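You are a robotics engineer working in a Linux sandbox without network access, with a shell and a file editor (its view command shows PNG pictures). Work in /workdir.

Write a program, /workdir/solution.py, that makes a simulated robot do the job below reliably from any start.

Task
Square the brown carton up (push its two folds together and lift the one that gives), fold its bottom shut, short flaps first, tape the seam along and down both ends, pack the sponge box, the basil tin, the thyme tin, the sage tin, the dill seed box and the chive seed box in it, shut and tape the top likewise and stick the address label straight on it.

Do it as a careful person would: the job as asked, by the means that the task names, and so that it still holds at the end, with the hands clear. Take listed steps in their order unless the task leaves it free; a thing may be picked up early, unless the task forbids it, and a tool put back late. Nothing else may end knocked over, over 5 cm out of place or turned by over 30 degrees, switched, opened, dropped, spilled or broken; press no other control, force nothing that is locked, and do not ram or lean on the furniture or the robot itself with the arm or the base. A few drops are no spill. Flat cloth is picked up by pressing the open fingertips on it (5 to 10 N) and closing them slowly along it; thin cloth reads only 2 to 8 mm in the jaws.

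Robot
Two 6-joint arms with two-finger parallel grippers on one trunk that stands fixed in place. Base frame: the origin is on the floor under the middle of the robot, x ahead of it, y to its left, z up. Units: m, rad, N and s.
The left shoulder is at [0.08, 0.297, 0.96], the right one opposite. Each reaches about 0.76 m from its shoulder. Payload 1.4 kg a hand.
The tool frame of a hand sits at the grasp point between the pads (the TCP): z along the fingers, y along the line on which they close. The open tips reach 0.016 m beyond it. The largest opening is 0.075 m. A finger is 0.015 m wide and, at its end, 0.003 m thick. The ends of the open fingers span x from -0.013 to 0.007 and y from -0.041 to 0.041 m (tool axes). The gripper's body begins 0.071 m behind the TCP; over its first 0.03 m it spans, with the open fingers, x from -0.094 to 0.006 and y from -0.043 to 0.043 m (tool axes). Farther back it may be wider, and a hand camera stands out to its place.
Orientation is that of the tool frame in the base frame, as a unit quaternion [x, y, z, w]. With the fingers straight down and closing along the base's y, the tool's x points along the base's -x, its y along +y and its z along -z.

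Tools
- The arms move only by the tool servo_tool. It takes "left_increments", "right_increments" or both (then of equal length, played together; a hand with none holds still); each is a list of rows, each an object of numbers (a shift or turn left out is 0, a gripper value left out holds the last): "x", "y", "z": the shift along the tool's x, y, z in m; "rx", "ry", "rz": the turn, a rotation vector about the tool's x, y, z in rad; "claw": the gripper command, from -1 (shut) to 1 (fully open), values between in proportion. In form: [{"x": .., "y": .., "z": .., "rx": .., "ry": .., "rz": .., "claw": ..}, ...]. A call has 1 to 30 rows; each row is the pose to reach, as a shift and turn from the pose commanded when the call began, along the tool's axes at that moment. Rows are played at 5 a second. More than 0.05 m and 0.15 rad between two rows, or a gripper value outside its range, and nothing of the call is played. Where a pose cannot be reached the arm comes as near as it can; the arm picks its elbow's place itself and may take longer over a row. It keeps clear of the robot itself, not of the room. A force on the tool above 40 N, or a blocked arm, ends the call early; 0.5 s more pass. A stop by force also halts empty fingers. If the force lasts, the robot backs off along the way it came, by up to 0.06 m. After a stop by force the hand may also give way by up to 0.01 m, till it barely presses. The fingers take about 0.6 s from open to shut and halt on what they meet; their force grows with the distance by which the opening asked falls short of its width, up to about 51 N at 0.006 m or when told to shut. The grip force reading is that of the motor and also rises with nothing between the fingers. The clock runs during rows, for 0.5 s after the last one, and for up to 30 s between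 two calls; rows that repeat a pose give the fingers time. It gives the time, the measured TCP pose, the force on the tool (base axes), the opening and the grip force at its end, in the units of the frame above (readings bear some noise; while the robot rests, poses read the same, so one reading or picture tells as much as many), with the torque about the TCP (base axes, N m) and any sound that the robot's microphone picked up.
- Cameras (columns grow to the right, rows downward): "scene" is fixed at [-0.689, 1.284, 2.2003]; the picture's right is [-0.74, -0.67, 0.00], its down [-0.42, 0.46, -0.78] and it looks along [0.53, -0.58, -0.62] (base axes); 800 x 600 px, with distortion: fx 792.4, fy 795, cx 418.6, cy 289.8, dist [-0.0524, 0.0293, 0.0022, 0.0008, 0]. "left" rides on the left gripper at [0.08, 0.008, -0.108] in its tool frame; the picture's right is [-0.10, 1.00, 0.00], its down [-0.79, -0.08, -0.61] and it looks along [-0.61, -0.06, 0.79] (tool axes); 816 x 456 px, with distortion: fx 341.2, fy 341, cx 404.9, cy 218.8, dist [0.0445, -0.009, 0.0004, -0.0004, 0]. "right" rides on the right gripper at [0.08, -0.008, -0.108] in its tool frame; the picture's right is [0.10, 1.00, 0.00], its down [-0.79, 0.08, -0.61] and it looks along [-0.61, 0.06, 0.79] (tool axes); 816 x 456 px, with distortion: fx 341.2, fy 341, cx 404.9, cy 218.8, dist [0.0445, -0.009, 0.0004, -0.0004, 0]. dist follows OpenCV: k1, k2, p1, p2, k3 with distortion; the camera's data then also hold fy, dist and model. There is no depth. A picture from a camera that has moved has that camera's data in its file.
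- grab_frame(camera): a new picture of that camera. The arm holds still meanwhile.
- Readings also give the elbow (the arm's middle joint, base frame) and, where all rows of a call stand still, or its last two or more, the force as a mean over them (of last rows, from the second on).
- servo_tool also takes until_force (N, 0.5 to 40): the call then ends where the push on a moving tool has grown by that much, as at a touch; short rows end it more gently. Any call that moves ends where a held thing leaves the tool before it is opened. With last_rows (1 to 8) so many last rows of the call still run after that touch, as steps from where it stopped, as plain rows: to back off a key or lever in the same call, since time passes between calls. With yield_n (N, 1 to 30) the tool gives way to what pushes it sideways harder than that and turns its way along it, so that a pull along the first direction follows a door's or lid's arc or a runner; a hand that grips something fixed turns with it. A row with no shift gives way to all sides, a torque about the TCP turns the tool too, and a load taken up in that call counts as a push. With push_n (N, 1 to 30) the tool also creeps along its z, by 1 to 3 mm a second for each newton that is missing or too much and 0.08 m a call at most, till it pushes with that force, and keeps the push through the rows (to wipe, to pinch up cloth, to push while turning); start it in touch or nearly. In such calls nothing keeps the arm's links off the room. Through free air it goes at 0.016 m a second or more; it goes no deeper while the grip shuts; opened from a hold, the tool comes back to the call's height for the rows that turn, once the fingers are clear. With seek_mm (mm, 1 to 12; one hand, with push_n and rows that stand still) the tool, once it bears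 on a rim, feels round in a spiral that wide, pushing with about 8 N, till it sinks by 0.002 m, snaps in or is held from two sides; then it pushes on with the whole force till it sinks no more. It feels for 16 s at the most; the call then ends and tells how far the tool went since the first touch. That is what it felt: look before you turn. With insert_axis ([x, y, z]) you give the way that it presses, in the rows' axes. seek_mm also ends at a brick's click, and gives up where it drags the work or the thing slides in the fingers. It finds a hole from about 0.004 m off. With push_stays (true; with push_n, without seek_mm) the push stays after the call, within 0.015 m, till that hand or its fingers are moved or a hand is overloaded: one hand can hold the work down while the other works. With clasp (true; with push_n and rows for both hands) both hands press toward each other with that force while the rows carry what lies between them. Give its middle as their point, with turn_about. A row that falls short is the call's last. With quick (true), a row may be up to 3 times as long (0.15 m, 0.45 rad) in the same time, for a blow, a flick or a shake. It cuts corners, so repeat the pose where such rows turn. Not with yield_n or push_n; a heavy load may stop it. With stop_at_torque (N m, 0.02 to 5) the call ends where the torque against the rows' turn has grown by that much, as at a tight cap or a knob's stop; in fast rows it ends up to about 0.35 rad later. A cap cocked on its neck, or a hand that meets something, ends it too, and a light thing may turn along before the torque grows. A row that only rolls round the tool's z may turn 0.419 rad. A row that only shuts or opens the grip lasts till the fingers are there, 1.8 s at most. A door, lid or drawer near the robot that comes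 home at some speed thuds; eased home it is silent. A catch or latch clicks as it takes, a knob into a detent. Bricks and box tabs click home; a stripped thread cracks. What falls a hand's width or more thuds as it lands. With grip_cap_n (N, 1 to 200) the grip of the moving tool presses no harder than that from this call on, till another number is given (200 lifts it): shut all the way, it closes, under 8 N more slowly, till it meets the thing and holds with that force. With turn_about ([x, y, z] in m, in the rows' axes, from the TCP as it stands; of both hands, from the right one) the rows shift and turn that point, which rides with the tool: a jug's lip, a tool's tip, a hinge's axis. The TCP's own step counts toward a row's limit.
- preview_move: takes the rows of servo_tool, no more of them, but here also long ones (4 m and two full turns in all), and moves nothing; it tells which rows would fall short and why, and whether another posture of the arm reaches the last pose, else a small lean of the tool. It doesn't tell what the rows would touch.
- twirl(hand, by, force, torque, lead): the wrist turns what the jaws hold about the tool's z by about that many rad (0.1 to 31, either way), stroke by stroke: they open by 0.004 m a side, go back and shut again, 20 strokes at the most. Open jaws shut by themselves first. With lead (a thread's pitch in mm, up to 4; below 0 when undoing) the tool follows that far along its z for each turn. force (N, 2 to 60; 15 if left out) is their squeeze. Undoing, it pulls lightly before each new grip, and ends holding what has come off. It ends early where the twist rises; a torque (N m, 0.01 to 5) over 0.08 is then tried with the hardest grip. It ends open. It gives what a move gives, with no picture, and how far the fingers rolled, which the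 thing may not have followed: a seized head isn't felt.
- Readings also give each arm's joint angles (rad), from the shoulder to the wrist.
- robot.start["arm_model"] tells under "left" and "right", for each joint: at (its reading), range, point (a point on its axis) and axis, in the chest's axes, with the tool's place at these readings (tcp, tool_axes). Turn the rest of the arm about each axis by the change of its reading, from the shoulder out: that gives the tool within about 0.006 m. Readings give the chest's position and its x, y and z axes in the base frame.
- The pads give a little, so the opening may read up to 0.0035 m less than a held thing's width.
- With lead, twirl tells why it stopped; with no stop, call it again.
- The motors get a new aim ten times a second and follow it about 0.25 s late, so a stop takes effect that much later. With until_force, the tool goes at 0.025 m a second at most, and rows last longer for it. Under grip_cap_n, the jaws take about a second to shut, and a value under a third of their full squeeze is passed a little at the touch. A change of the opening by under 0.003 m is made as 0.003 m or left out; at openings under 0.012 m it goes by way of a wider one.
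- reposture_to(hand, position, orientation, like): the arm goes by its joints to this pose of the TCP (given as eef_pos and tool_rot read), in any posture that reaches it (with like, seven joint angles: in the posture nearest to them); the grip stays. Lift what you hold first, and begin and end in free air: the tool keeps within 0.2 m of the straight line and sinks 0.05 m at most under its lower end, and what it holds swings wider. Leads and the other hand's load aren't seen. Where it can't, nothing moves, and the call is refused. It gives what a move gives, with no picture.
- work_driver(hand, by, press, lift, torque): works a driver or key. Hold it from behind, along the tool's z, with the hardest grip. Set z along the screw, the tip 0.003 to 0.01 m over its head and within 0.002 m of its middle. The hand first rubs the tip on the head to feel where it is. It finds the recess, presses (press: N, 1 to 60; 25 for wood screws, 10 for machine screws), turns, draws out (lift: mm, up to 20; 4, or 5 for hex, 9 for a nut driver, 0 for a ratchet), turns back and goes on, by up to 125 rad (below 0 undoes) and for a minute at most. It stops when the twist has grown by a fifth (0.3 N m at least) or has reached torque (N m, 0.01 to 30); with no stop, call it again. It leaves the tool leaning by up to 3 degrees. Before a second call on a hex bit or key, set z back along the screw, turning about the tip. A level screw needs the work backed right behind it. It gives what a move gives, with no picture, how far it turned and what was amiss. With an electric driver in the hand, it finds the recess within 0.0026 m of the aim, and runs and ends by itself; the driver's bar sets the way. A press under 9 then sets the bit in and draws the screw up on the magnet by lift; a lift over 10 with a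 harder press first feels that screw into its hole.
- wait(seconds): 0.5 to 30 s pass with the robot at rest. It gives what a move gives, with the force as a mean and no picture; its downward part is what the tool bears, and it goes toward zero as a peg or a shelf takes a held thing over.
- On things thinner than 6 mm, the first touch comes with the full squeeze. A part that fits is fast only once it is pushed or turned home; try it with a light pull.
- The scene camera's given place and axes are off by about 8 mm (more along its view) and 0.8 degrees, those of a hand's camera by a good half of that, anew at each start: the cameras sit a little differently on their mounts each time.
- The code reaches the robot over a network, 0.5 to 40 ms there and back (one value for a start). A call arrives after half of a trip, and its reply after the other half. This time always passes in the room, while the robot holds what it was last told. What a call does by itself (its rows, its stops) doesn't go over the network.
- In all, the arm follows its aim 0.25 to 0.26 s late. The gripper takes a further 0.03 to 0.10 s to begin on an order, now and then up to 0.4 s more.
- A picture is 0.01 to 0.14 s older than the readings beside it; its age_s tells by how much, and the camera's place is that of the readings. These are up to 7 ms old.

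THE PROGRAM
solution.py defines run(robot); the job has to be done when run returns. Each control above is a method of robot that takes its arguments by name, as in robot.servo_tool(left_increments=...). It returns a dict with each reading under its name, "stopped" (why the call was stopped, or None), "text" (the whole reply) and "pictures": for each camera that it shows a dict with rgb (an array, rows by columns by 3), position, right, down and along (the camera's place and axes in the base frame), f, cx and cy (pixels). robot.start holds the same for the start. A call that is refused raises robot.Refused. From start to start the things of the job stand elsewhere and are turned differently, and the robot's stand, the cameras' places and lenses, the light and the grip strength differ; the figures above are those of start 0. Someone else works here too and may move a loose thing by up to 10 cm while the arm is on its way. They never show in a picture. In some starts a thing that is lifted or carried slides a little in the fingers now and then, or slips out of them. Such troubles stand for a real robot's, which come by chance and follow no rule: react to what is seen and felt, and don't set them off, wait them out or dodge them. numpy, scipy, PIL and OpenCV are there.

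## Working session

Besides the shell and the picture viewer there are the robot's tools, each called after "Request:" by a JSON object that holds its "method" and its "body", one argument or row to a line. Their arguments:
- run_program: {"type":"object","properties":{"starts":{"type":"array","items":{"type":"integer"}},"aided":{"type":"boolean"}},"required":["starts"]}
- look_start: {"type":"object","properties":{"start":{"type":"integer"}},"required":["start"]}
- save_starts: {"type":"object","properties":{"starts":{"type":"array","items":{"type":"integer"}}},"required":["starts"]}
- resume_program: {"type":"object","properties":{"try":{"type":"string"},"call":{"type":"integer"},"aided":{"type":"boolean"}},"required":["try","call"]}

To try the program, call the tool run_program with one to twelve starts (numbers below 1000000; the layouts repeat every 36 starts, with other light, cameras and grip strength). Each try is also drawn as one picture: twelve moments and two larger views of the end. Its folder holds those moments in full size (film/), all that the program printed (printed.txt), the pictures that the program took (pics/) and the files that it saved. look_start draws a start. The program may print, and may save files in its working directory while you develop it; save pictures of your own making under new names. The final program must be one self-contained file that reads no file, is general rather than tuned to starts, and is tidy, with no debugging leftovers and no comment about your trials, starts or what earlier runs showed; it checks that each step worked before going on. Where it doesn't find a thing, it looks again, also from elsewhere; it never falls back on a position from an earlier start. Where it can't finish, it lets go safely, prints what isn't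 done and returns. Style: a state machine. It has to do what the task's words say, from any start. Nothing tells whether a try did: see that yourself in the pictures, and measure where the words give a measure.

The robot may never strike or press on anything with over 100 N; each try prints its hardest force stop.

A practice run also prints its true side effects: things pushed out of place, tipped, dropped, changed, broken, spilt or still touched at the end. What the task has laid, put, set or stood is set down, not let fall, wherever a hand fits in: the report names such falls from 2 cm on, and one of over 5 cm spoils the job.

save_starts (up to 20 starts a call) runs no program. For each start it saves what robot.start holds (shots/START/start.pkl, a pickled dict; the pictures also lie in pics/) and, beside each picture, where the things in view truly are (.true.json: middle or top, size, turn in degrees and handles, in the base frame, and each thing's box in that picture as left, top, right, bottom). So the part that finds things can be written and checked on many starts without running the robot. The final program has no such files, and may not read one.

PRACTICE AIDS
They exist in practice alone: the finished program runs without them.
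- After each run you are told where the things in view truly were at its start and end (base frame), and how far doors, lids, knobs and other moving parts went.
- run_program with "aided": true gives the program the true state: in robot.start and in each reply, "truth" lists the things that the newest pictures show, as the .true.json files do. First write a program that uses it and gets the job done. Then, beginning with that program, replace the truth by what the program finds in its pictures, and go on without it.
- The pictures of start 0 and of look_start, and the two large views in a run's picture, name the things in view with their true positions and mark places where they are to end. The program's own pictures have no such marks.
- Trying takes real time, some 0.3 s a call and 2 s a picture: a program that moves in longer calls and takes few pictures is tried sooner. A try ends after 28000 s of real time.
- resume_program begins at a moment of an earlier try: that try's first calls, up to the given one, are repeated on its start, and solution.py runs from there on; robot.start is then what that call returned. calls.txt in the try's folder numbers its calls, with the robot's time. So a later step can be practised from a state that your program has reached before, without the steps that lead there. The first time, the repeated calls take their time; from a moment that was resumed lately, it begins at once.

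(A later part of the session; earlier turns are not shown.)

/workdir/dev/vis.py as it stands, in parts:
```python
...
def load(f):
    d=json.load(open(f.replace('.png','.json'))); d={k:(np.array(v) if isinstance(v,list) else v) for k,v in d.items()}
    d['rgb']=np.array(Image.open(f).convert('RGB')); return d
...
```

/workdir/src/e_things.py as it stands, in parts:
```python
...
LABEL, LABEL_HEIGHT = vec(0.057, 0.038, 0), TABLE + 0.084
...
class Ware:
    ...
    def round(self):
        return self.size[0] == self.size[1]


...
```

Request:
{"method": "resume_program", "body": {
  "try": "079_start12",
  "call": 302,
  "aided": true
}}

```text
start 12: the program ran to its end; ended at 865 s after 23 calls; force stops 0; side effects: pa label is still touched; picture: runs/080_start12/film.png
truly, at the start (base frame, m): brown carton middle [0.445, 0.09, 0.742], turned -70.0 degrees; sponge box middle [0.6, 0.418, 0.77], turned -86.0 degrees; brown carton inside top [0.404, 0.074, 0.818], turned -70.0 degrees; basil tin middle [0.432, 0.317, 0.765], turned -96.0 degrees; thyme tin middle [0.52, 0.319, 0.765], turned -88.0 degrees; sage tin middle [0.608, 0.321, 0.765], turned -81.0 degrees; dill seed box middle [0.428, 0.414, 0.761], turned -91.0 degrees; chive seed box middle [0.51, 0.416, 0.761], turned -89.0 degrees; address label middle [0.416, -0.467, 0.824], turned -103.0 degrees; brown carton front bottom flap middle [0.362, 0.059, 0.742], turned to 0.0 degrees (shut 90.0, open 0.0); brown carton left bottom flap middle [0.354, 0.093, 0.748], turned to 0.0 degrees (shut 90.0, open 0.0); brown carton back bottom flap middle [0.414, -0.082, 0.751], turned to 0.0 degrees (shut 90.0, open 0.0); brown carton left wall middle [0.433, 0.123, 0.748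], turned to 2.0 degrees (shut 90.0, open 0.0); goods board middle [0.519, 0.369, 0.744], turned -88.0 degrees; brown carton back wall middle [0.498, -0.051, 0.751], turned to 178.0 degrees (shut 90.0, open 0.0); brown carton left top flap middle [0.513, 0.152, 0.748], turned to 0.0 degrees (shut 90.0, open 0.0)
truly, at the end (base frame, m): brown carton middle [0.505, 0.02, 0.792], turned -89.0 degrees; address label middle [0.393, 0.014, 0.845], turned 2.0 degrees; brown carton back top flap middle [0.39, 0.012, 0.843], turned to 90.1 degrees (shut 90.0, open 0.0); brown carton right top flap middle [0.429, -0.058, 0.839], turned to 90.6 degrees (shut 90.0, open 0.0); brown carton left top flap middle [0.428, 0.089, 0.839], turned to 89.9 degrees (shut 90.0, open 0.0); brown carton front top flap middle [0.467, 0.019, 0.843], turned to 90.2 degrees (shut 90.0, open 0.0); brown carton back wall middle [0.351, 0.011, 0.792], turned to 92.2 degrees (shut 90.0, open 0.0); brown carton right wall middle [0.431, -0.096, 0.792], turned to 87.8 degrees (shut 90.0, open 0.0); brown carton left wall middle [0.425, 0.128, 0.792], turned to 87.8 degrees (shut 90.0, open 0.0); brown carton right bottom flap middle [0.429, -0.058, 0.745], turned to 89.7 degrees (shut 90.0, open 0.0); green tape gun middle [0.457, -0.334, 0.778], turned -13.0 degrees; carton leaflet middle [0.733, 0.021, 0.873], turned -83.0 degrees; tape board middle [0.438, -0.403, 0.744], turned -103.0 degrees; goods board middle [0.519, 0.369, 0.744], turned -88.0 degrees; label feeder middle [0.443, -0.474, 0.786], turned -103.0 degrees
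truly, parts that move: brown carton front bottom flap turns from 90 (shut) to 0 (open) degrees: 0 at the start, 0 to 0 on the way, 0 at the end; brown carton left bottom flap turns from 90 (shut) to 0 (open) degrees: 0 at the start, 0 to 89.7 on the way, 89.7 at the end; brown carton back bottom flap turns from 90 (shut) to 0 (open) degrees: 0 at the start, 0 to 0 on the way, 0 at the end; brown carton left wall turns from 90 (shut) to 0 (open) degrees: 2 at the start, 2 to 87.8 on the way, 87.8 at the end; brown carton back wall turns from 90 (shut) to 0 (open) degrees: 178 at the start, 92.2 to 178 on the way, 92.2 at the end; brown carton left top flap turns from 90 (shut) to 0 (open) degrees: 0 at the start, 0 to 90 on the way, 89.9 at the end; brown carton right top flap turns from 90 (shut) to 0 (open) degrees: 90.6 at the start, 90.6 to 90.6 on the way, 90.6 at the end; brown carton right wall turns from 90 (shut) to 0 (open) degrees: 87.8 at the start, 87.8 to 87.8 on the way, 87.8 at the end
 resumed 079 over
above [[0.394, 0.037, 0.912], 1.0, 52, [0.868, 0.956]] F [0.4 0.1 2.7] tip [0.3815 0.0079 0.9448]
touch [[0.394, 0.037, 0.894], 1.0, 51, [0.85, 0.937]] F [-0.2 -0.3  1. ] tip [0.3807 0.0079 0.9263]
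30 [[0.393, 0.027, 0.878], 1.0, 36, [0.845, 0.911]] F [-4.8 -0.9  0.2] tip [ 0.3817 -0.0129  0.9006]
2 [[0.393, 0.021, 0.858], 1.0, 2, [0.845, 0.871]] F [-1.2  0.8  2.7] tip [ 0.3824 -0.0252  0.8609]
MARK laid 854.5
press [[0.392, 0.021, 0.858], 2.0, 1, [0.845, 0.871]] F [-0.3  0.9  2.5] tip [ 0.3819 -0.0253  0.8607]
stroke [[0.392, 0.018, 0.857], 2.0, 0, [0.845, 0.87]] F [-0.7 -0.4  2.1] tip [ 0.3812 -0.0256  0.86  ]
MARK stroked 859.5
open [[0.392, 0.018, 0.857], 2.0, 0, [0.845, 0.869]] F [ 0.6  0.7 -3.5] tip [ 0.3814 -0.0242  0.8632]
0.015 [[0.393, 0.015, 0.853], 2.0, 0, [0.845, 0.861]] F [ 1.9  2.1 -2.1] tip [ 0.3839 -0.0397  0.8628]
0.03 [[0.393, 0.014, 0.845], 2.0, 0, [0.845, 0.846]] F [ 3.5  1.3 -1.2] tip [ 0.3842 -0.0537  0.8625]
0.05 [[0.393, 0.014, 0.845], 2.0, 0, [0.845, 0.846]] F [ 3.4  0.5 -1.8] tip [ 0.3852 -0.0742  0.8629]
MARK out 865.0
```

```bash
cd /workdir && python dev/sm.py 080 -c 3 -s 0.62 && echo ok
```

```text
ok
```

View /tmp/m.png

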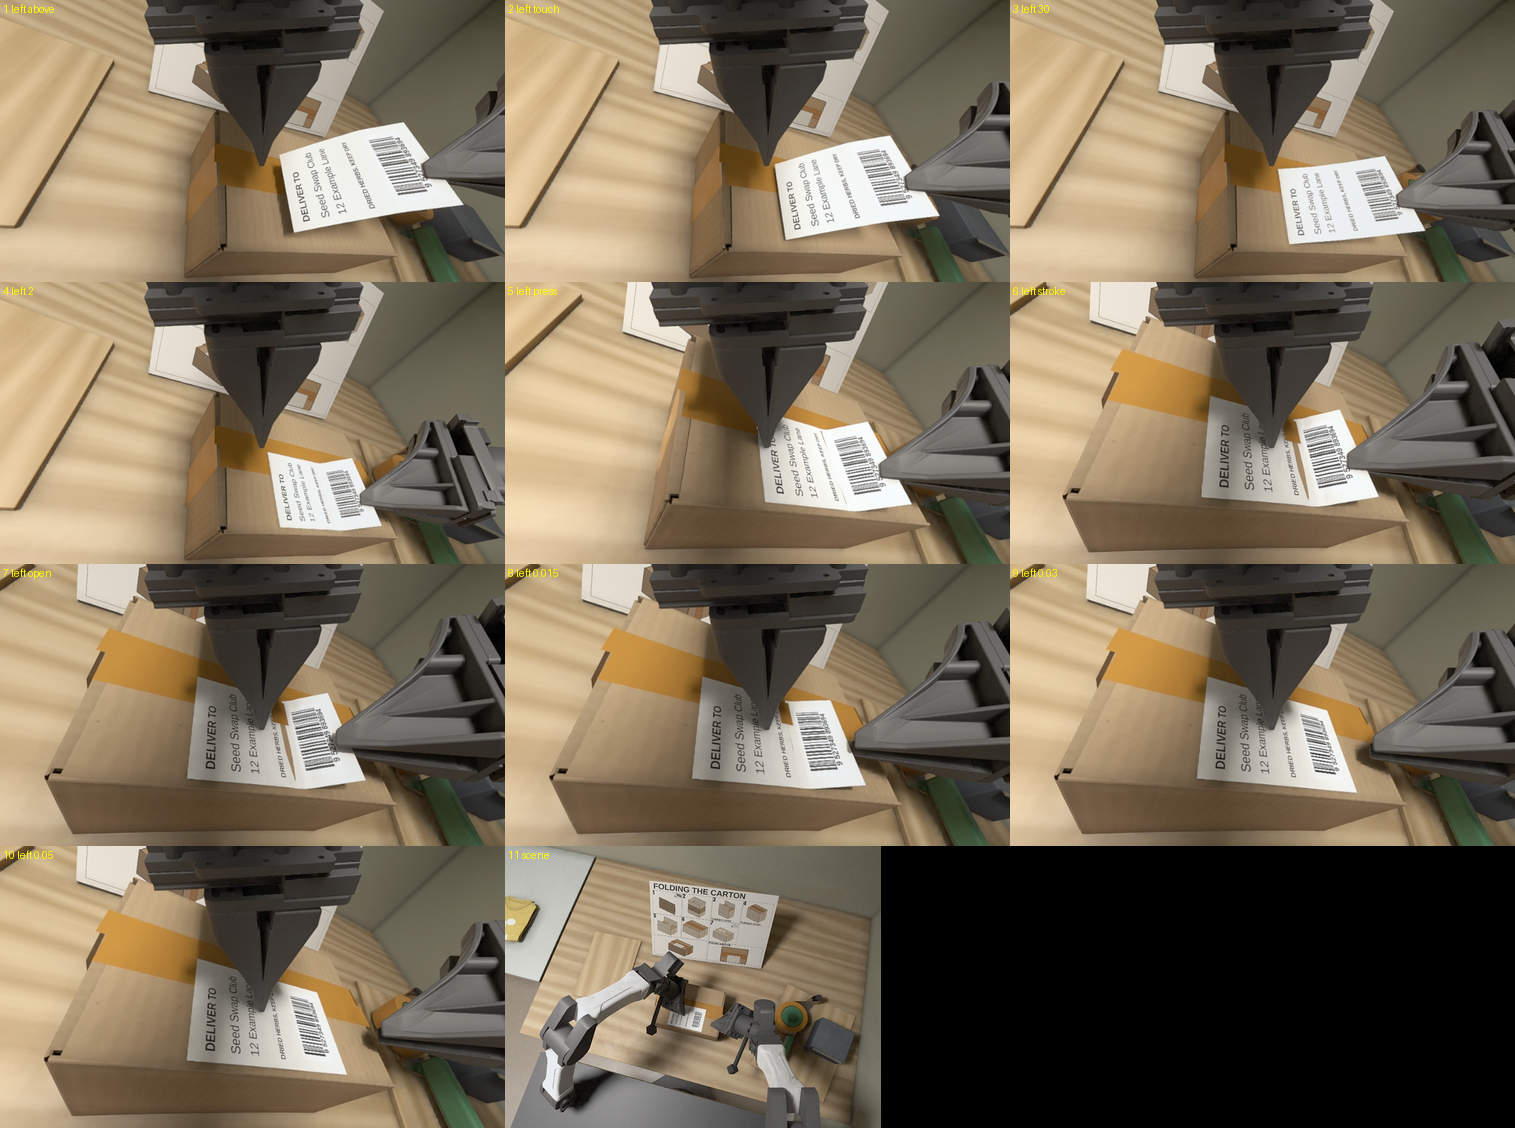

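View /workdir/runs/080_start12/film.png

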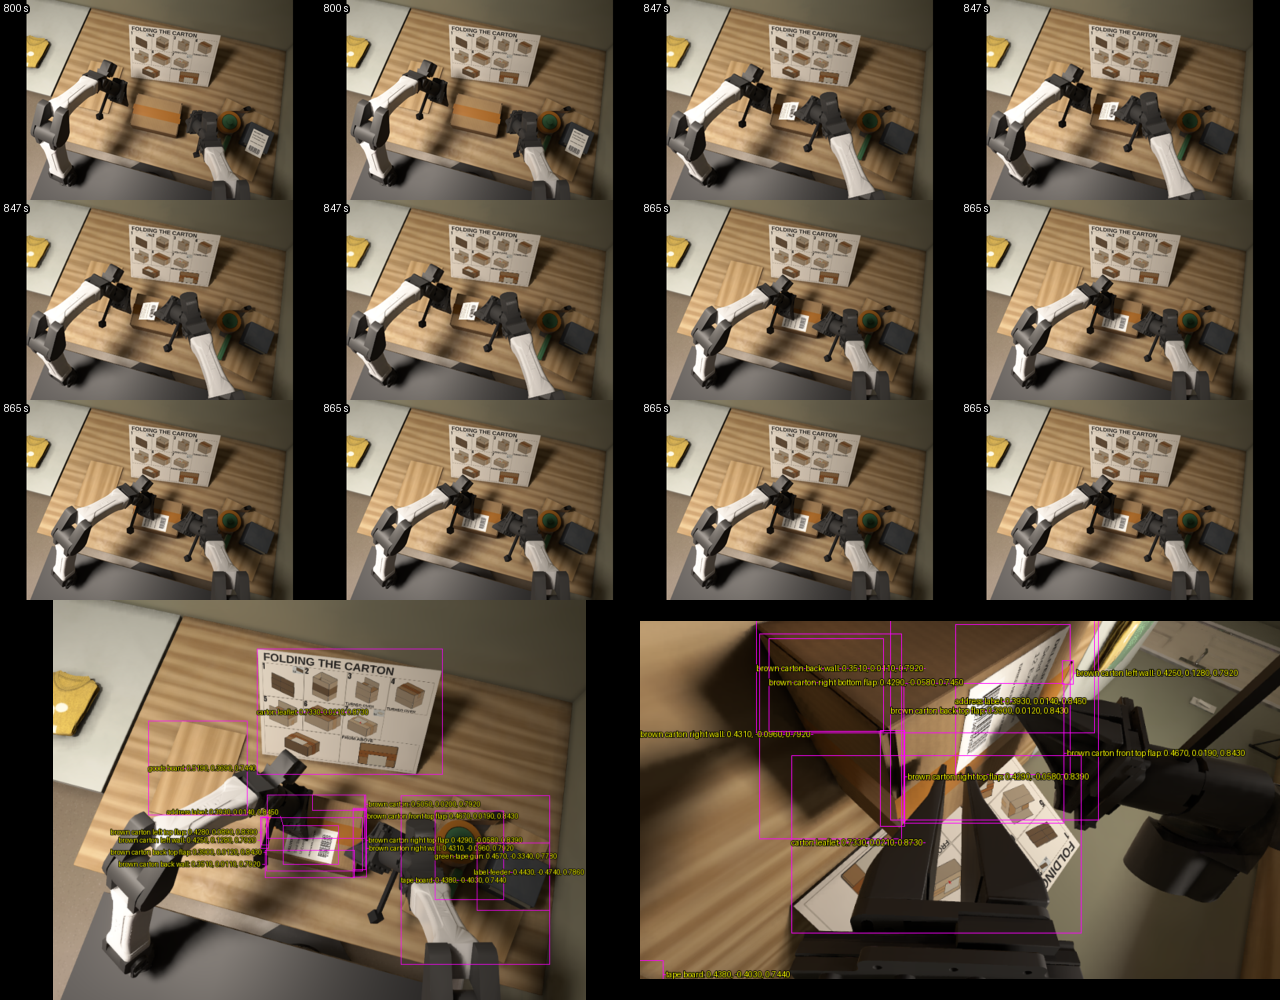

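```bash
cd /workdir
cat dev/vis.py dev/lay.py; ls shots/12 shots/12/pics; cat shots/12/pics/*scene.true.json | head -c 1500
```

```text
import json,numpy as np,cv2
from PIL import Image
def load(f):
    d=json.load(open(f.replace('.png','.json'))); d={k:(np.array(v) if isinstance(v,list) else v) for k,v in d.items()}
    d['rgb']=np.array(Image.open(f).convert('RGB')); return d
def proj(p,P):
    R=np.array([p['right'],p['down'],p['along']]); c=(np.asarray(P)-p['position'])@R.T
    x,y=c[...,0]/c[...,2],c[...,1]/c[...,2]; k1,k2,p1,p2,k3=p['dist']; r=x*x+y*y; g=1+k1*r+k2*r*r+k3*r**3
    return np.stack([p['cx']+p['f']*(x*g+2*p1*x*y+p2*(r+2*x*x)),p['cy']+p['fy']*(y*g+p1*(r+2*y*y)+2*p2*x*y)],-1)
def ray(p,uv):
    K=np.array([[p['f'],0,p['cx']],[0,p['fy'],p['cy']],[0,0,1]])
    n=cv2.undistortPoints(np.array(uv,float).reshape(-1,1,2),K,p['dist']).reshape(-1,2)
    return np.c_[n,np.ones(len(n))]@np.array([p['right'],p['down'],p['along']])
def onz(p,uv,z):
    d=ray(p,uv); return p['position']+d*((z-p['position'][2])/d[:,2])[:,None]
def ortho(p,c,z,half=(0.16,0.1),res=0.0004,yaw=0,grid=0.02,gam=0.6):
    a=np.arange(half[0],-half[0],-res); b=np.arange(half[1],-half[1],-res); A,B=np.meshgrid(a,b,indexing='ij')
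    P=np.stack([c[0]+A*np.cos(yaw)-B*np.sin(yaw),c[1]+A*np.sin(yaw)+B*np.cos(yaw),A*0+z],-1)
    uv=proj(p,P).astype('f4'); im=cv2.remap(p['rgb'],uv[...,0],uv[...,1],cv2.INTER_CUBIC)
    im=((im/255.)**gam*255).astype('uint8').copy()
    if grid:
      for g in np.arange(-20,21)*grid:
        i=int(round((half[0]-g)/res)); j=int(round((half[1]-g)/res))
        if 0<=i<len(a): im[i,::3]=(0,255,255); cv2.putText(im,'%d'%round(g*1e3),(2,i),0,0.35,(255,255,255))
        if 0<=j<len(b): im[::3,j]=(0,255,255); cv2.putText(im,'%d'%round(g*1e3),(j,10),0,0.35,(255,255,255))
    return im
import pickle
def shot(run,k): return pickle.load(open(f'/workdir/runs/{run}/shot{k:02d}.pkl','rb'))
def plane(p,O,A,B,ra,rb,res=0.0005,grid=0.02,gam=0.5):
    """columns along A (ra), rows along B (rb)"""
    a=np.arange(*ra,res); b=np.arange(*rb,res); Bb,Aa=np.meshgrid(b,a,indexing='ij')
    uv=proj(p,O+Aa[...,None]*A+Bb[...,None]*B).astype('f4'); im=cv2.remap(p['rgb'],uv[...,0],uv[...,1],cv2.INTER_CUBIC)
    im=((im/255.)**gam*255).astype('uint8').copy()
    for g in (np.arange(-30,31)*grid if grid else []):
        i=int(round((g-rb[0])/res)); j=int(round((g-ra[0])/res))
        if 0<=i<len(b): im[i,::4]=(0,255,255); cv2.putText(im,'%d'%round(g*1e3),(2,i),0,0.35,(255,255,0))
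        if 0<=j<len(a): im[::4,j]=(0,255,255); cv2.putText(im,'%d'%round(g*1e3),(j,10),0,0.35,(255,255,0))
    return im
import json,pickle,numpy as np
def layout(s):
    d={}
    for c in ('scene','left','right'):
        for t in json.load(open(f'/workdir/shots/{s}/pics/000_{c}.true.json'))['things']: d[t['name']]=t
    return d
if __name__=='__main__':
    for n,t in layout(13).items(): print({k:v for k,v in t.items() if k!='box'})
    print(pickle.load(open('/workdir/dev/posters.pkl','rb')).__class__)
shots/12:
pics
start.pkl

shots/12/pics:
000_left.json
000_left.png
000_left.true.json
000_right.json
000_right.png
000_right.true.json
000_scene.json
000_scene.png
000_scene.true.json
{"time_s": 0.0, "things": [{"name": "brown carton", "centre": [0.445, 0.09, 0.742], "size": [0.22, 0.101, 0.004], "yaw": -70.0, "tilt": 0, "foot_top_z": [0.74, 0.743]}, {"name": "sponge box", "centre": [0.6, 0.418, 0.77], "size": [0.08, 0.052, 0.042], "yaw": -86.0, "tilt": 0, "foot_top_z": [0.749, 0.791], "box": [176, 185, 233, 228]}, {"name": "brown carton inside", "top": [0.404, 0.074, 0.818], "size": [0.208, 0.138], "yaw": -70.0}, {"name": "basil tin", "centre": [0.432, 0.317, 0.765], "size": [0.05, 0.05, 0.032], "yaw": -96.0, "tilt": 0, "foot_top_z": [0.749, 0.781], "box": [218, 290, 242, 323]}, {"name": "thyme tin", "centre": [0.52, 0.319, 0.765], "size": [0.05, 0.05, 0.032], "yaw": -88.0, "tilt": 0, "foot_top_z": [0.749, 0.781], "box": [225, 244, 258, 276]}, {"name": "sage tin", "centre": [0.608, 0.321, 0.765], "size": [0.05, 0.05, 0.032], "yaw": -81.0, "tilt": 0, "foot_top_z": [0.749, 0.781], "box": [241, 199, 272, 232]}, {"name": "dill seed box", "centre": [0.428, 0.414, 0.761], "size": [0.06, 0.042, 0.024], "yaw": -91.0, "tilt": 0, "foot_top_z": [0.749, 0.773]}, {"name": "chive seed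 box", "centre": [0.51, 0.416, 0.761], "size": [0.06, 0.042, 0.024], "yaw": -89.0, "tilt": 0, "foot_top_z": [0.749, 0.773], "box": [175, 239, 211, 270]}, {"name": "address label", "centre": [0.416, -0.467, 0.824], "size": [0.076, 0.114, 0.0], "yaw": -103.0, "tilt": 0, "foot_top_z": [0.823, 0.825], "box": [656, 386, 728, 476]}, {"name": "brown carton front bottom flap", "centre": [0.362, 0.
```

```bash
cd /workdir && grep -n "def \|views" dev/cal.py | head -30; sed -n '/^def cal_views/,/^def /p' dev/cal.py | head -50; python - <<'EOF'
from PIL import Image
ks=[0,1,2,3,5,7,9,10,14,16,17,19]
W=Image.new('RGB',(4*400,3*300))
for i,k in enumerate(ks): W.paste(Image.open(f'/workdir/shots/{k}/pics/000_scene.png').resize((400,300),Image.LANCZOS),(i%4*400,i//4*300))
W.save('/tmp/m.png')
EOF
```

```text
2:def gravity_torques(h,q):
9:def droop(h,q):
11:def normalised(pic,uv):
14:def find_tracks(shots):
28:    def find(a):
45:def small(x): return pose(x[:3],rv(x[3:]))
46:def camera_pose(h,q,x): return fk(h,q+x[:6]+droop(h,q))@mount(h)@small(x[6:])
47:def adjust(shots,tracks,verbose=False):
50:    def cameras(): return np.array([camera_pose(s['hand'],s['q'],x[a])@small(j) for s,a,j in zip(shots,arm,jit)])
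```

View /tmp/m.png

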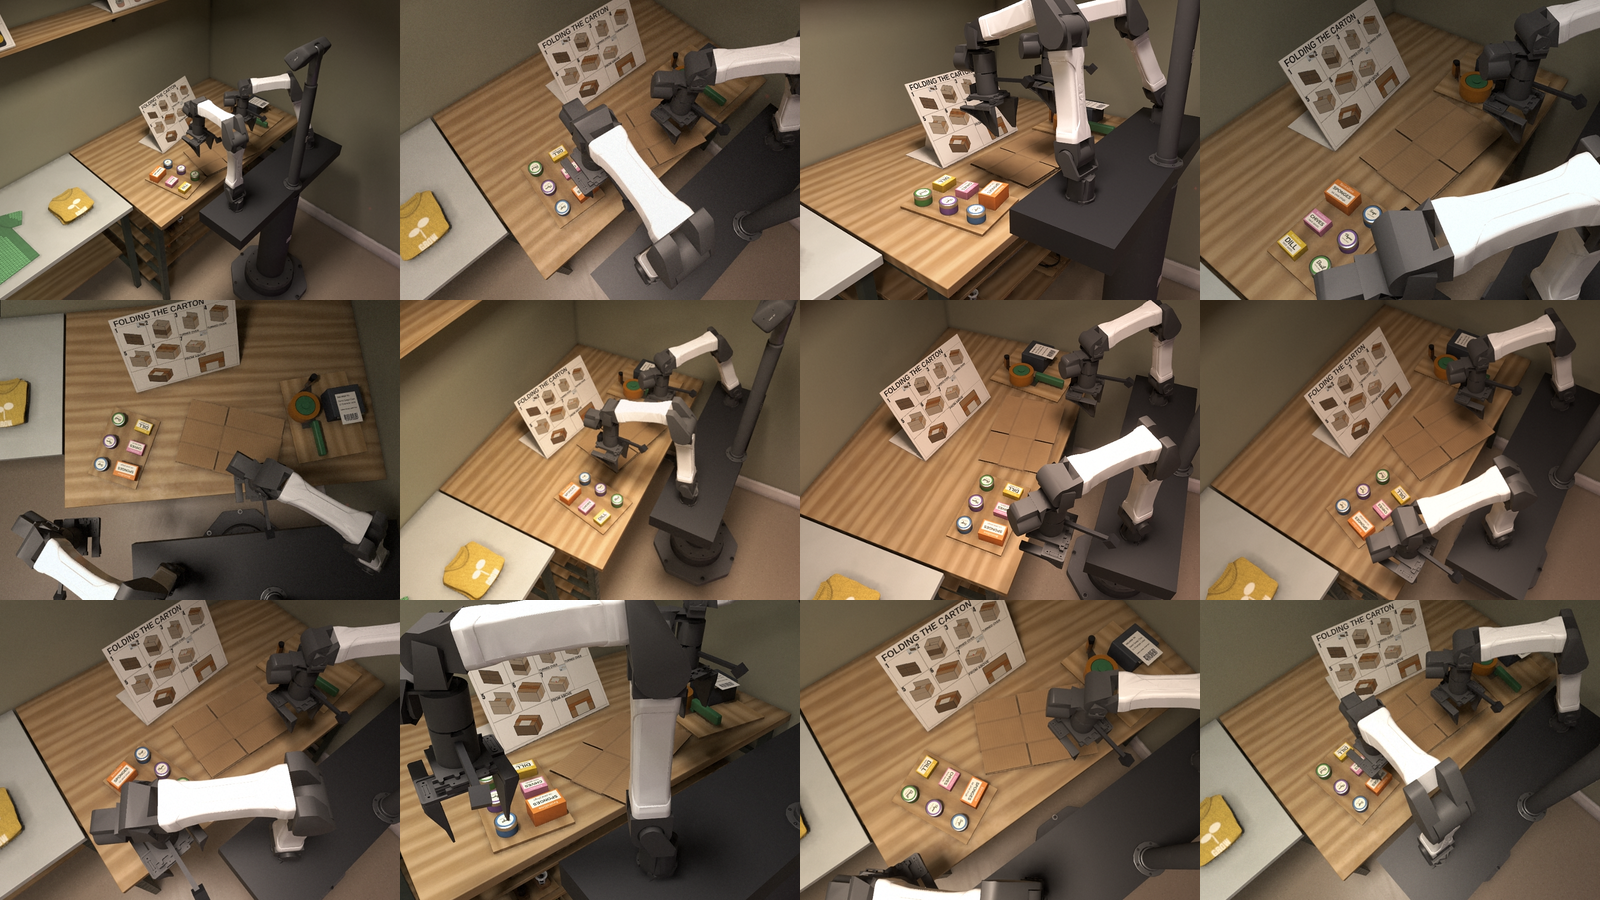

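```bash
cd /workdir && grep -ln "adjust(" dev/*.py old/* 2>/dev/null; ls dev | tr '\n' ' '; for f in $(grep -l "cal1[23].pkl\|cal%d" dev/*.py); do echo "== $f"; head -c 2200 $f; done; python - <<'EOF'
import pickle
s=pickle.load(open('/workdir/shots/12/start.pkl','rb'))
print(s.keys()); print({k:v for k,v in s['pictures']['left'].items() if k!='rgb'})
import numpy as np
for k in range(20):
    s=pickle.load(open(f'/workdir/shots/{k}/start.pkl','rb')); print(k,s['left_eef_pos'],s['right_eef_pos'],s['pictures']['left']['rgb'].shape,round(s['pictures']['left']['f']),end=' | ' if k%2==0 else '\n')
EOF
```

```text
dev/cal.py
dev/poster.py
__pycache__ ba.py ba2.py ba3.py base0.py cached.py cal.py cal12.pkl cal13.pkl call.sh dev.py e1.py e10.py e11.py e12.py e13.py e14.py e15.py e16.py e17.py e18.py e19.py e2.py e20.py e21.py e22.py e23.py e3.py e4.py e5.py e6.py e7.py e8.py e9.py fake.py flip.py flip1.py flip2.py fm.py fold.py gun.py gun2.py lay.py lib.py mk.sh mont.py pack.py packsearch.py poster.pkl poster.py poster2.py posters.pkl pr.py rr.sh shove.py sm.py sq.py tape.py tools.py turn.py up.py vis.py wallview.py world.py z.py == dev/poster.py
import sys; sys.path.insert(0,'/workdir')
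from solution import *
shots,tracks,x,info,truth=pickle.load(open('dev/cal13.pkl','rb'))
views=[View(s['pic'],s['hand'],s['q']) for s in shots]
e,P,c=adjust(views,[np.array(t) for t in tracks])
Q=P[(P[:,2]>0.8)&(P[:,0]>0.5)&(P[:,0]<0.8)]; rng=np.random.default_rng(0); best=None
for k in range(300):
    a=Q[rng.choice(len(Q),3,replace=False)]; n=unit(np.cross(a[1]-a[0],a[2]-a[0])); m=np.abs((Q-a[0])@n)<0.003
    if best is None or m.sum()>best.sum(): best=m
Q=Q[best]; c=Q.mean(0); n=np.linalg.svd(Q-c)[2][2]; n*=np.sign(n[0]); print(len(Q),n,deg(np.arcsin(n[2])))
A=unit(np.cross(Z,n)); Bv=np.cross(n,A); O=c-Bv*(c[2]-0.74)/Bv[2]
print('extent of marks',((Q-O)@A).min(),((Q-O)@A).max(),((Q-O)@Bv).min(),((Q-O)@Bv).max())
a=np.arange(0.26,-0.26,-0.0007); b=np.arange(0.35,-0.02,-0.0007); W=O+a[None,:,None]*A+b[:,None,None]*Bv
ims=[]
for v in views:
    uv=v.project(W).astype('f4'); im=cv2.remap(v.rgb,uv[...,0],uv[...,1],cv2.INTER_CUBIC).astype('f4'); im[im.sum(-1)<120]=np.nan; ims.append(im)
T=np.nan_to_num(np.nanmedian(np.array(ims),0)).astype('uint8'); cv2.imwrite('/tmp/m.png',T[...,::-1]); pickle.dump((T,a,b,O,A,Bv),open('dev/poster.pkl','wb')); print(O,deg(np.arctan2(n[1],n[0])))
dict_keys(['stopped', 'text', 'clock', 'left_eef_pos', 'left_tool_rot', 'left_contact_force', 'left_wrist_torque', 'left_gripper_width', 'left_grasp_force', 'left_joint angles', 'left_elbow', 'right_eef_pos', 'right_tool_rot', 'right_contact_force', 'right_wrist_torque', 'right_gripper_width', 'right_grasp_force', 'right_joint angles', 'right_elbow', 'chest position', 'chest axes', 'pictures', 'arm_model'])
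{'position': array([0.2235, 0.2988, 1.0728]), 'right': array([0.1008, 0.9949, 0.0046]), 'down': array([ 0.7849, -0.0823,  0.6141]), 'along': array([ 0.6114, -0.0583, -0.7893]), 'f': 341.2, 'cx': 404.9, 'cy': 218.8, 'fy': 341.0, 'dist': array([ 0.0445, -0.009 ,  0.0004, -0.0004,  0.    ]), 'model': 'radial', 'age_s': 0.1}
0 [0.3044, 0.2497, 1.0187] [0.2709, -0.0297, 0.9971] (456, 816, 3) 341 | 1 [0.2845, 0.2737, 1.0314] [0.272, -0.0308, 0.9656] (456, 816, 3) 341
2 [0.3047, 0.2534, 0.9638] [0.2733, 0.0118, 0.9662] (456, 816, 3) 341 | 3 [0.2014, 0.5169, 1.0218] [0.2725, -0.0305, 0.9656] (456, 816, 3) 341
4 [0.1794, 0.5304, 0.9653] [0.2736, 0.0056, 0.966] (456, 816, 3) 341 | 5 [0.1608, 0.5431, 0.9881] [0.2718, 0.0372, 0.9659] (456, 816, 3) 341
6 [0.3046, 0.3688, 0.9656] [0.2734, 0.0009, 0.9661] (456, 816, 3) 341 | 7 [0.3328, 0.3314, 0.9657] [0.2728, -0.0063, 0.9663] (456, 816, 3) 341
8 [0.3411, 0.3069, 0.9655] [0.2733, -0.0016, 0.966] (456, 816, 3) 341 | 9 [0.2197, 0.5062, 1.0294] [0.2665, -0.0634, 0.9657] (456, 816, 3) 341
10 [0.1956, 0.5227, 0.9936] [0.27, -0.0419, 0.9661] (456, 816, 3) 341 | 11 [0.2873, 0.2728, 1.0149] [0.2708, -0.0365, 0.9659] (456, 816, 3) 341
12 [0.3031, 0.2907, 0.9654] [0.2726, -0.0031, 0.9928] (456, 816, 3) 341 | 13 [0.3146, 0.3617, 0.9657] [0.2727, 0.0191, 0.9665] (456, 816, 3) 341
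14 [0.1583, 0.5438, 1.0099] [0.2687, 0.0535, 0.966] (456, 816, 3) 341 | 15 [0.2351, 0.4878, 0.9643] [0.2596, -0.0843, 1.0014] (456, 816, 3) 341
16 [0.1796, 0.5302, 1.0103] [0.2739, -0.0137, 0.9657] (456, 816, 3) 341 | 17 [0.1904, 0.5247, 0.966] [0.2721, -0.0203, 0.9662] (456, 816, 3) 341
18 [0.2128, 0.5119, 0.9937] [0.2653, -0.0624, 0.966] (456, 816, 3) 341 | 19 [0.3037, 0.2516, 0.9656] [0.2732, -0.0241, 0.9659] (456, 816, 3) 341
```

```bash
cd /workdir && grep -l "cal.pkl\|find_tracks(" dev/*.py runs/*/solution.py 2>/dev/null | head; grep -n -B2 -A22 "def calibrate\|def survey\|def views_for" dev/tools.py dev/base0.py dev/lib.py 2>/dev/null | cut -c1-240 | head -70; python - <<'EOF'
import pickle,numpy as np
shots,tracks,x,info,truth=pickle.load(open('/workdir/dev/cal12.pkl','rb'))
np.set_printoptions(precision=2,suppress=True,linewidth=200)
print(len(shots),len(tracks))
for s in shots[:22]: print(s['hand'][0],s['q'],np.array(s['pic']['position']),np.array(s['pic']['along']))
EOF
```

```text
dev/cal.py
dev/e2.py
runs/004_start12/solution.py
runs/004_start13/solution.py
runs/005_start13/solution.py
runs/006_start13/solution.py
runs/007_start13/solution.py
runs/008_start13/solution.py
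runs/009_start13/solution.py
runs/010_start13/solution.py
dev/lib.py-50-        s.x={h:np.zeros(12) for h in HANDS}; s.shift=np.zeros(3)
dev/lib.py-51-        s.cmd={h:s.at(h) for h in HANDS}
dev/lib.py:52:    def calibrated(s,x,shift=(0,0,0)):
dev/lib.py-53-        raw={h:s.told(h,s.cmd[h]) for h in HANDS}; s.x=dict(zip(HANDS,np.array(x))); s.shift=V(*shift)
dev/lib.py-54-        s.cmd={h:s.real(h,raw[h]) for h in HANDS}
dev/lib.py-55-    def real(s,h,T):
dev/lib.py-56-        q=ik(h,T)[0]; return shifted(fk(h,q+s.x[h][:6]+droop(h,q))@inv(fk(h,q))@T,s.shift)
dev/lib.py-57-    def told(s,h,T):
dev/lib.py-58-        G=T
dev/lib.py-59-        for _ in range(4): G=G@inv(s.real(h,G))@T
dev/lib.py-60-        return G
dev/lib.py-61-    def note(s,r):
dev/lib.py-62-        for t in r.get('truth') or []: s.truth[t['name']]=t
dev/lib.py-63-    def take(s,r): s.r=r; s.note(r); return r
dev/lib.py-64-    def at(s,h): return s.real(h,s.read(h))
dev/lib.py-65-    def read(s,h): return pose(s.r[h+'_eef_pos'],Rot.from_quat(s.r[h+'_tool_rot']).as_matrix())
dev/lib.py-66-    def q(s,h): return np.delete(np.array(s.r[h+'_joint angles']),2)
dev/lib.py-67-    def force(s,h): return np.array(s.r[h+'_contact_force'])
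dev/lib.py-68-    def width(s,h): return s.r[h+'_gripper_width']
dev/lib.py-69-    def pic(s,c):
dev/lib.py-70-        r=s.robot.grab_frame(camera=c); s.note(r); p=r['pictures'][c]
dev/lib.py-71-        if c in HANDS:
dev/lib.py-72-            C=s.at(c)@mount(c)@small(s.x[c][6:]); p=dict(p,position=C[:3,3],right=C[:3,0],down=C[:3,1],along=C[:3,2])
dev/lib.py-73-        p['hands']={h:(s.at(h),s.width(h)) for h in HANDS}; p['truth']=r.get('truth'); p['cam']=c; s.shots.append(p)
dev/lib.py-74-        import pickle; pickle.dump(p,open('shot%02d.pkl'%len(s.shots),'wb'))
44 2552
l [-0.41  0.66  1.24  1.33  1.07 -0.1 ] [0.34 0.41 1.02] [ 0.68 -0.23 -0.69]
l [ 0.16 -0.02  1.96  0.78  1.82 -0.09] [0.27 0.3  1.03] [ 0.87 -0.05 -0.48]
l [ 0.54  0.04  2.35 -0.22  1.86  0.04] [0.31 0.18 0.91] [ 0.94 -0.35  0.06]
l [-0.08 -0.09  1.84  0.97  1.49 -0.29] [0.25 0.35 1.07] [ 0.85 -0.23 -0.47]
l [-0.04 -0.23  1.86  1.17  1.02 -0.04] [0.2  0.29 1.1 ] [ 0.8  -0.46 -0.39]
l [ 0.47  0.06  2.16  0.36  1.84 -0.38] [0.3  0.25 0.96] [ 0.78 -0.46 -0.42]
l [-0.07 -0.04  2.08  0.35  1.27 -0.7 ] [0.35 0.39 0.99] [ 0.78 -0.6  -0.16]
l [0.85 0.44 1.55 0.99 2.09 1.17] [ 0.24 -0.01  0.97] [ 0.88  0.3  -0.36]
l [0.98 0.12 1.82 1.   2.5  1.16] [0.2  0.05 0.98] [0.96 0.28 0.01]
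l [0.79 0.08 1.88 0.68 1.95 1.  ] [0.23 0.03 1.01] [ 0.95  0.09 -0.31]
l [0.7  0.19 1.35 1.11 1.98 1.43] [ 0.29 -0.01  1.12] [ 0.83  0.43 -0.36]
l [0.29 0.03 1.83 0.86 1.78 0.32] [0.27 0.22 1.04] [ 0.9   0.04 -0.44]
l [0.12 0.42 1.71 0.89 0.9  0.41] [0.31 0.2  1.01] [ 0.62 -0.43 -0.66]
l [ 0.1   0.22  1.94  0.52  1.15 -0.27] [0.33 0.29 0.95] [ 0.73 -0.6  -0.31]
l [1.03 0.3  2.03 0.08 2.38 1.02] [ 0.23 -0.05  0.9 ] [0.99 0.11 0.1 ]
l [-0.3   0.09  1.33  1.3   1.16 -1.17] [0.33 0.47 1.14] [ 0.6  -0.7  -0.38]
l [ 0.85 -0.18  2.4   0.25  1.87  0.32] [0.18 0.14 0.94] [ 0.88 -0.45 -0.18]
l [-0.07 -0.18  2.    0.76  1.45 -0.11] [0.25 0.33 1.04] [ 0.93 -0.15 -0.33]
l [0.25 0.27 1.72 0.67 1.17 0.95] [0.33 0.11 1.05] [ 0.78 -0.09 -0.62]
l [1.03 0.41 1.41 0.95 2.23 1.19] [ 0.22 -0.07  1.01] [ 0.97  0.15 -0.17]
l [0.61 0.31 1.88 0.53 1.29 1.4 ] [ 0.27 -0.01  1.02] [ 0.63 -0.01 -0.78]
l [-0.   -0.35  1.97  0.79  1.07  0.12] [0.23 0.27 1.08] [ 0.92 -0.36 -0.12]
```

```bash
cd /workdir && cat dev/e2.py | cut -c1-260; cat dev/poster2.py | cut -c1-220 | head -30
```

```text
import pickle
def run(robot):
    g=Rig(robot); rng=np.random.default_rng(1); log=[]
    park={'left':pose([0.15,0.58,1.0],Rz(0.8)@DOWN),'right':pose([0.15,-0.58,1.0],Rz(-0.8)@DOWN)}
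    for h,o in (('left','right'),('right','left')):
        g.go(**{o:park[o]},joint=True)
        n=0
        while n<22:
            p=V(rng.uniform(0.3,0.55),rng.uniform(-0.1,0.4) if h=='left' else rng.uniform(-0.35,0.15),rng.uniform(0.9,1.1))
            R=rv(rng.normal(0,0.45,3))@Ry(-0.45)@DOWN
            T=pose(p,R); C=T@mount(h)
            d=unit(V(0.6,0.12,0.8)-C[:3,3])
            if room(h,T)<0.15 or d@C[:3,2]<0.88: continue
            n+=1
            g.go(**{h:T},joint=True,dwell=2); g.show('',[h])
            pic=g.pic(h); log.append((h,T,g.at(h),g.q(h),pic))
    g.pic('scene')
    pickle.dump((log,g.truth),open('cal.pkl','wb'))
    for t in g.truth.values():
        if 'gun' in t['name'] or 'label' in t['name'] or 'board' in t['name'] or not any(k in t['name'] for k in ['carton',' tin','box']): print(t)
import sys; sys.path.insert(0,'/workdir')
from solution import *
import json
T,a,b,O,A,Bv=pickle.load(open('dev/poster.pkl','rb')); sift=cv2.SIFT_create(contrastThreshold=0.02)
m=np.zeros(T.shape[:2],'uint8'); m[72:498,96:693]=1; K=[];D=[]
for sx,sy in ((1,1),(0.5,1),(1,0.5),(0.35,1)):
    g=cv2.resize(cv2.cvtColor(T,cv2.COLOR_RGB2GRAY),None,fx=sx,fy=sy,interpolation=cv2.INTER_AREA); k,d=sift.detectAndCompute(g,cv2.resize(m,g.shape[::-1]))
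    K+=[((x.pt[0]/sx-394)*0.0007,(499-x.pt[1]/sy)*0.0007) for x in k]; D.append(d)
K=np.array(K); D=np.concatenate(D); out={}
for n in range(20):
    s=pickle.load(open(f'shots/{n}/start.pkl','rb')); obs=[]
    for c,p in s['pictures'].items():
        v=View(p); k,d=sift.detectAndCompute(cv2.resize(cv2.cvtColor(v.rgb,cv2.COLOR_RGB2GRAY),None,fx=2,fy=2),None)
        if d is None: continue
        ms=[x[0] for x in cv2.BFMatcher().knnMatch(d,D,2) if x[0].distance<0.85*x[1].distance]
        if len(ms)<10: continue
        uv=np.array([k[x.queryIdx].pt for x in ms])/2; ab=K[[x.trainIdx for x in ms]]; Hm,ok=cv2.findHomography(ab*1000,uv,cv2.RANSAC,2.5)
        if ok is not None and ok.sum()>=15 and np.ptp(uv[ok.ravel()>0],axis=0).min()>25: obs.append((v,uv[ok.ravel()>0],ab[ok.ravel()>0]))
    def res(x): return np.concatenate([(v.project(apply(pose((x[0],x[1],0.74),Rz(x[2])@Ry(rad(30))),np.c_[0*ab[:,0],-ab[:,0],ab[:,1]]))-uv).ravel() for v,uv,ab in obs])
    tr={}
    for f in glob.glob(f'shots/{n}/pics/*.true.json'):
        j=json.load(open(f)); tr.update({t['name']:t for t in (j if isinstance(j,list) else j.get('things',[]))})
    txt=' '.join(f"{k[:9]}=({tr[k]['centre'][0]:.2f},{tr[k]['centre'][1]:.2f},{tr[k]['yaw']:.0f})" for k in ('brown carton','goods board','tape board','green tape gun','address label') if k in tr)
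    if obs:
        r=least_squares(res,(0.65,0.05,0),loss='soft_l1'); out[n]=r.x; print(n,f'poster=({r.x[0]:.2f},{r.x[1]:.2f},{deg(r.x[2]):.0f})',txt)
    else: print(n,'-',txt)
pickle.dump(out,open('dev/posters.pkl','wb'))
```

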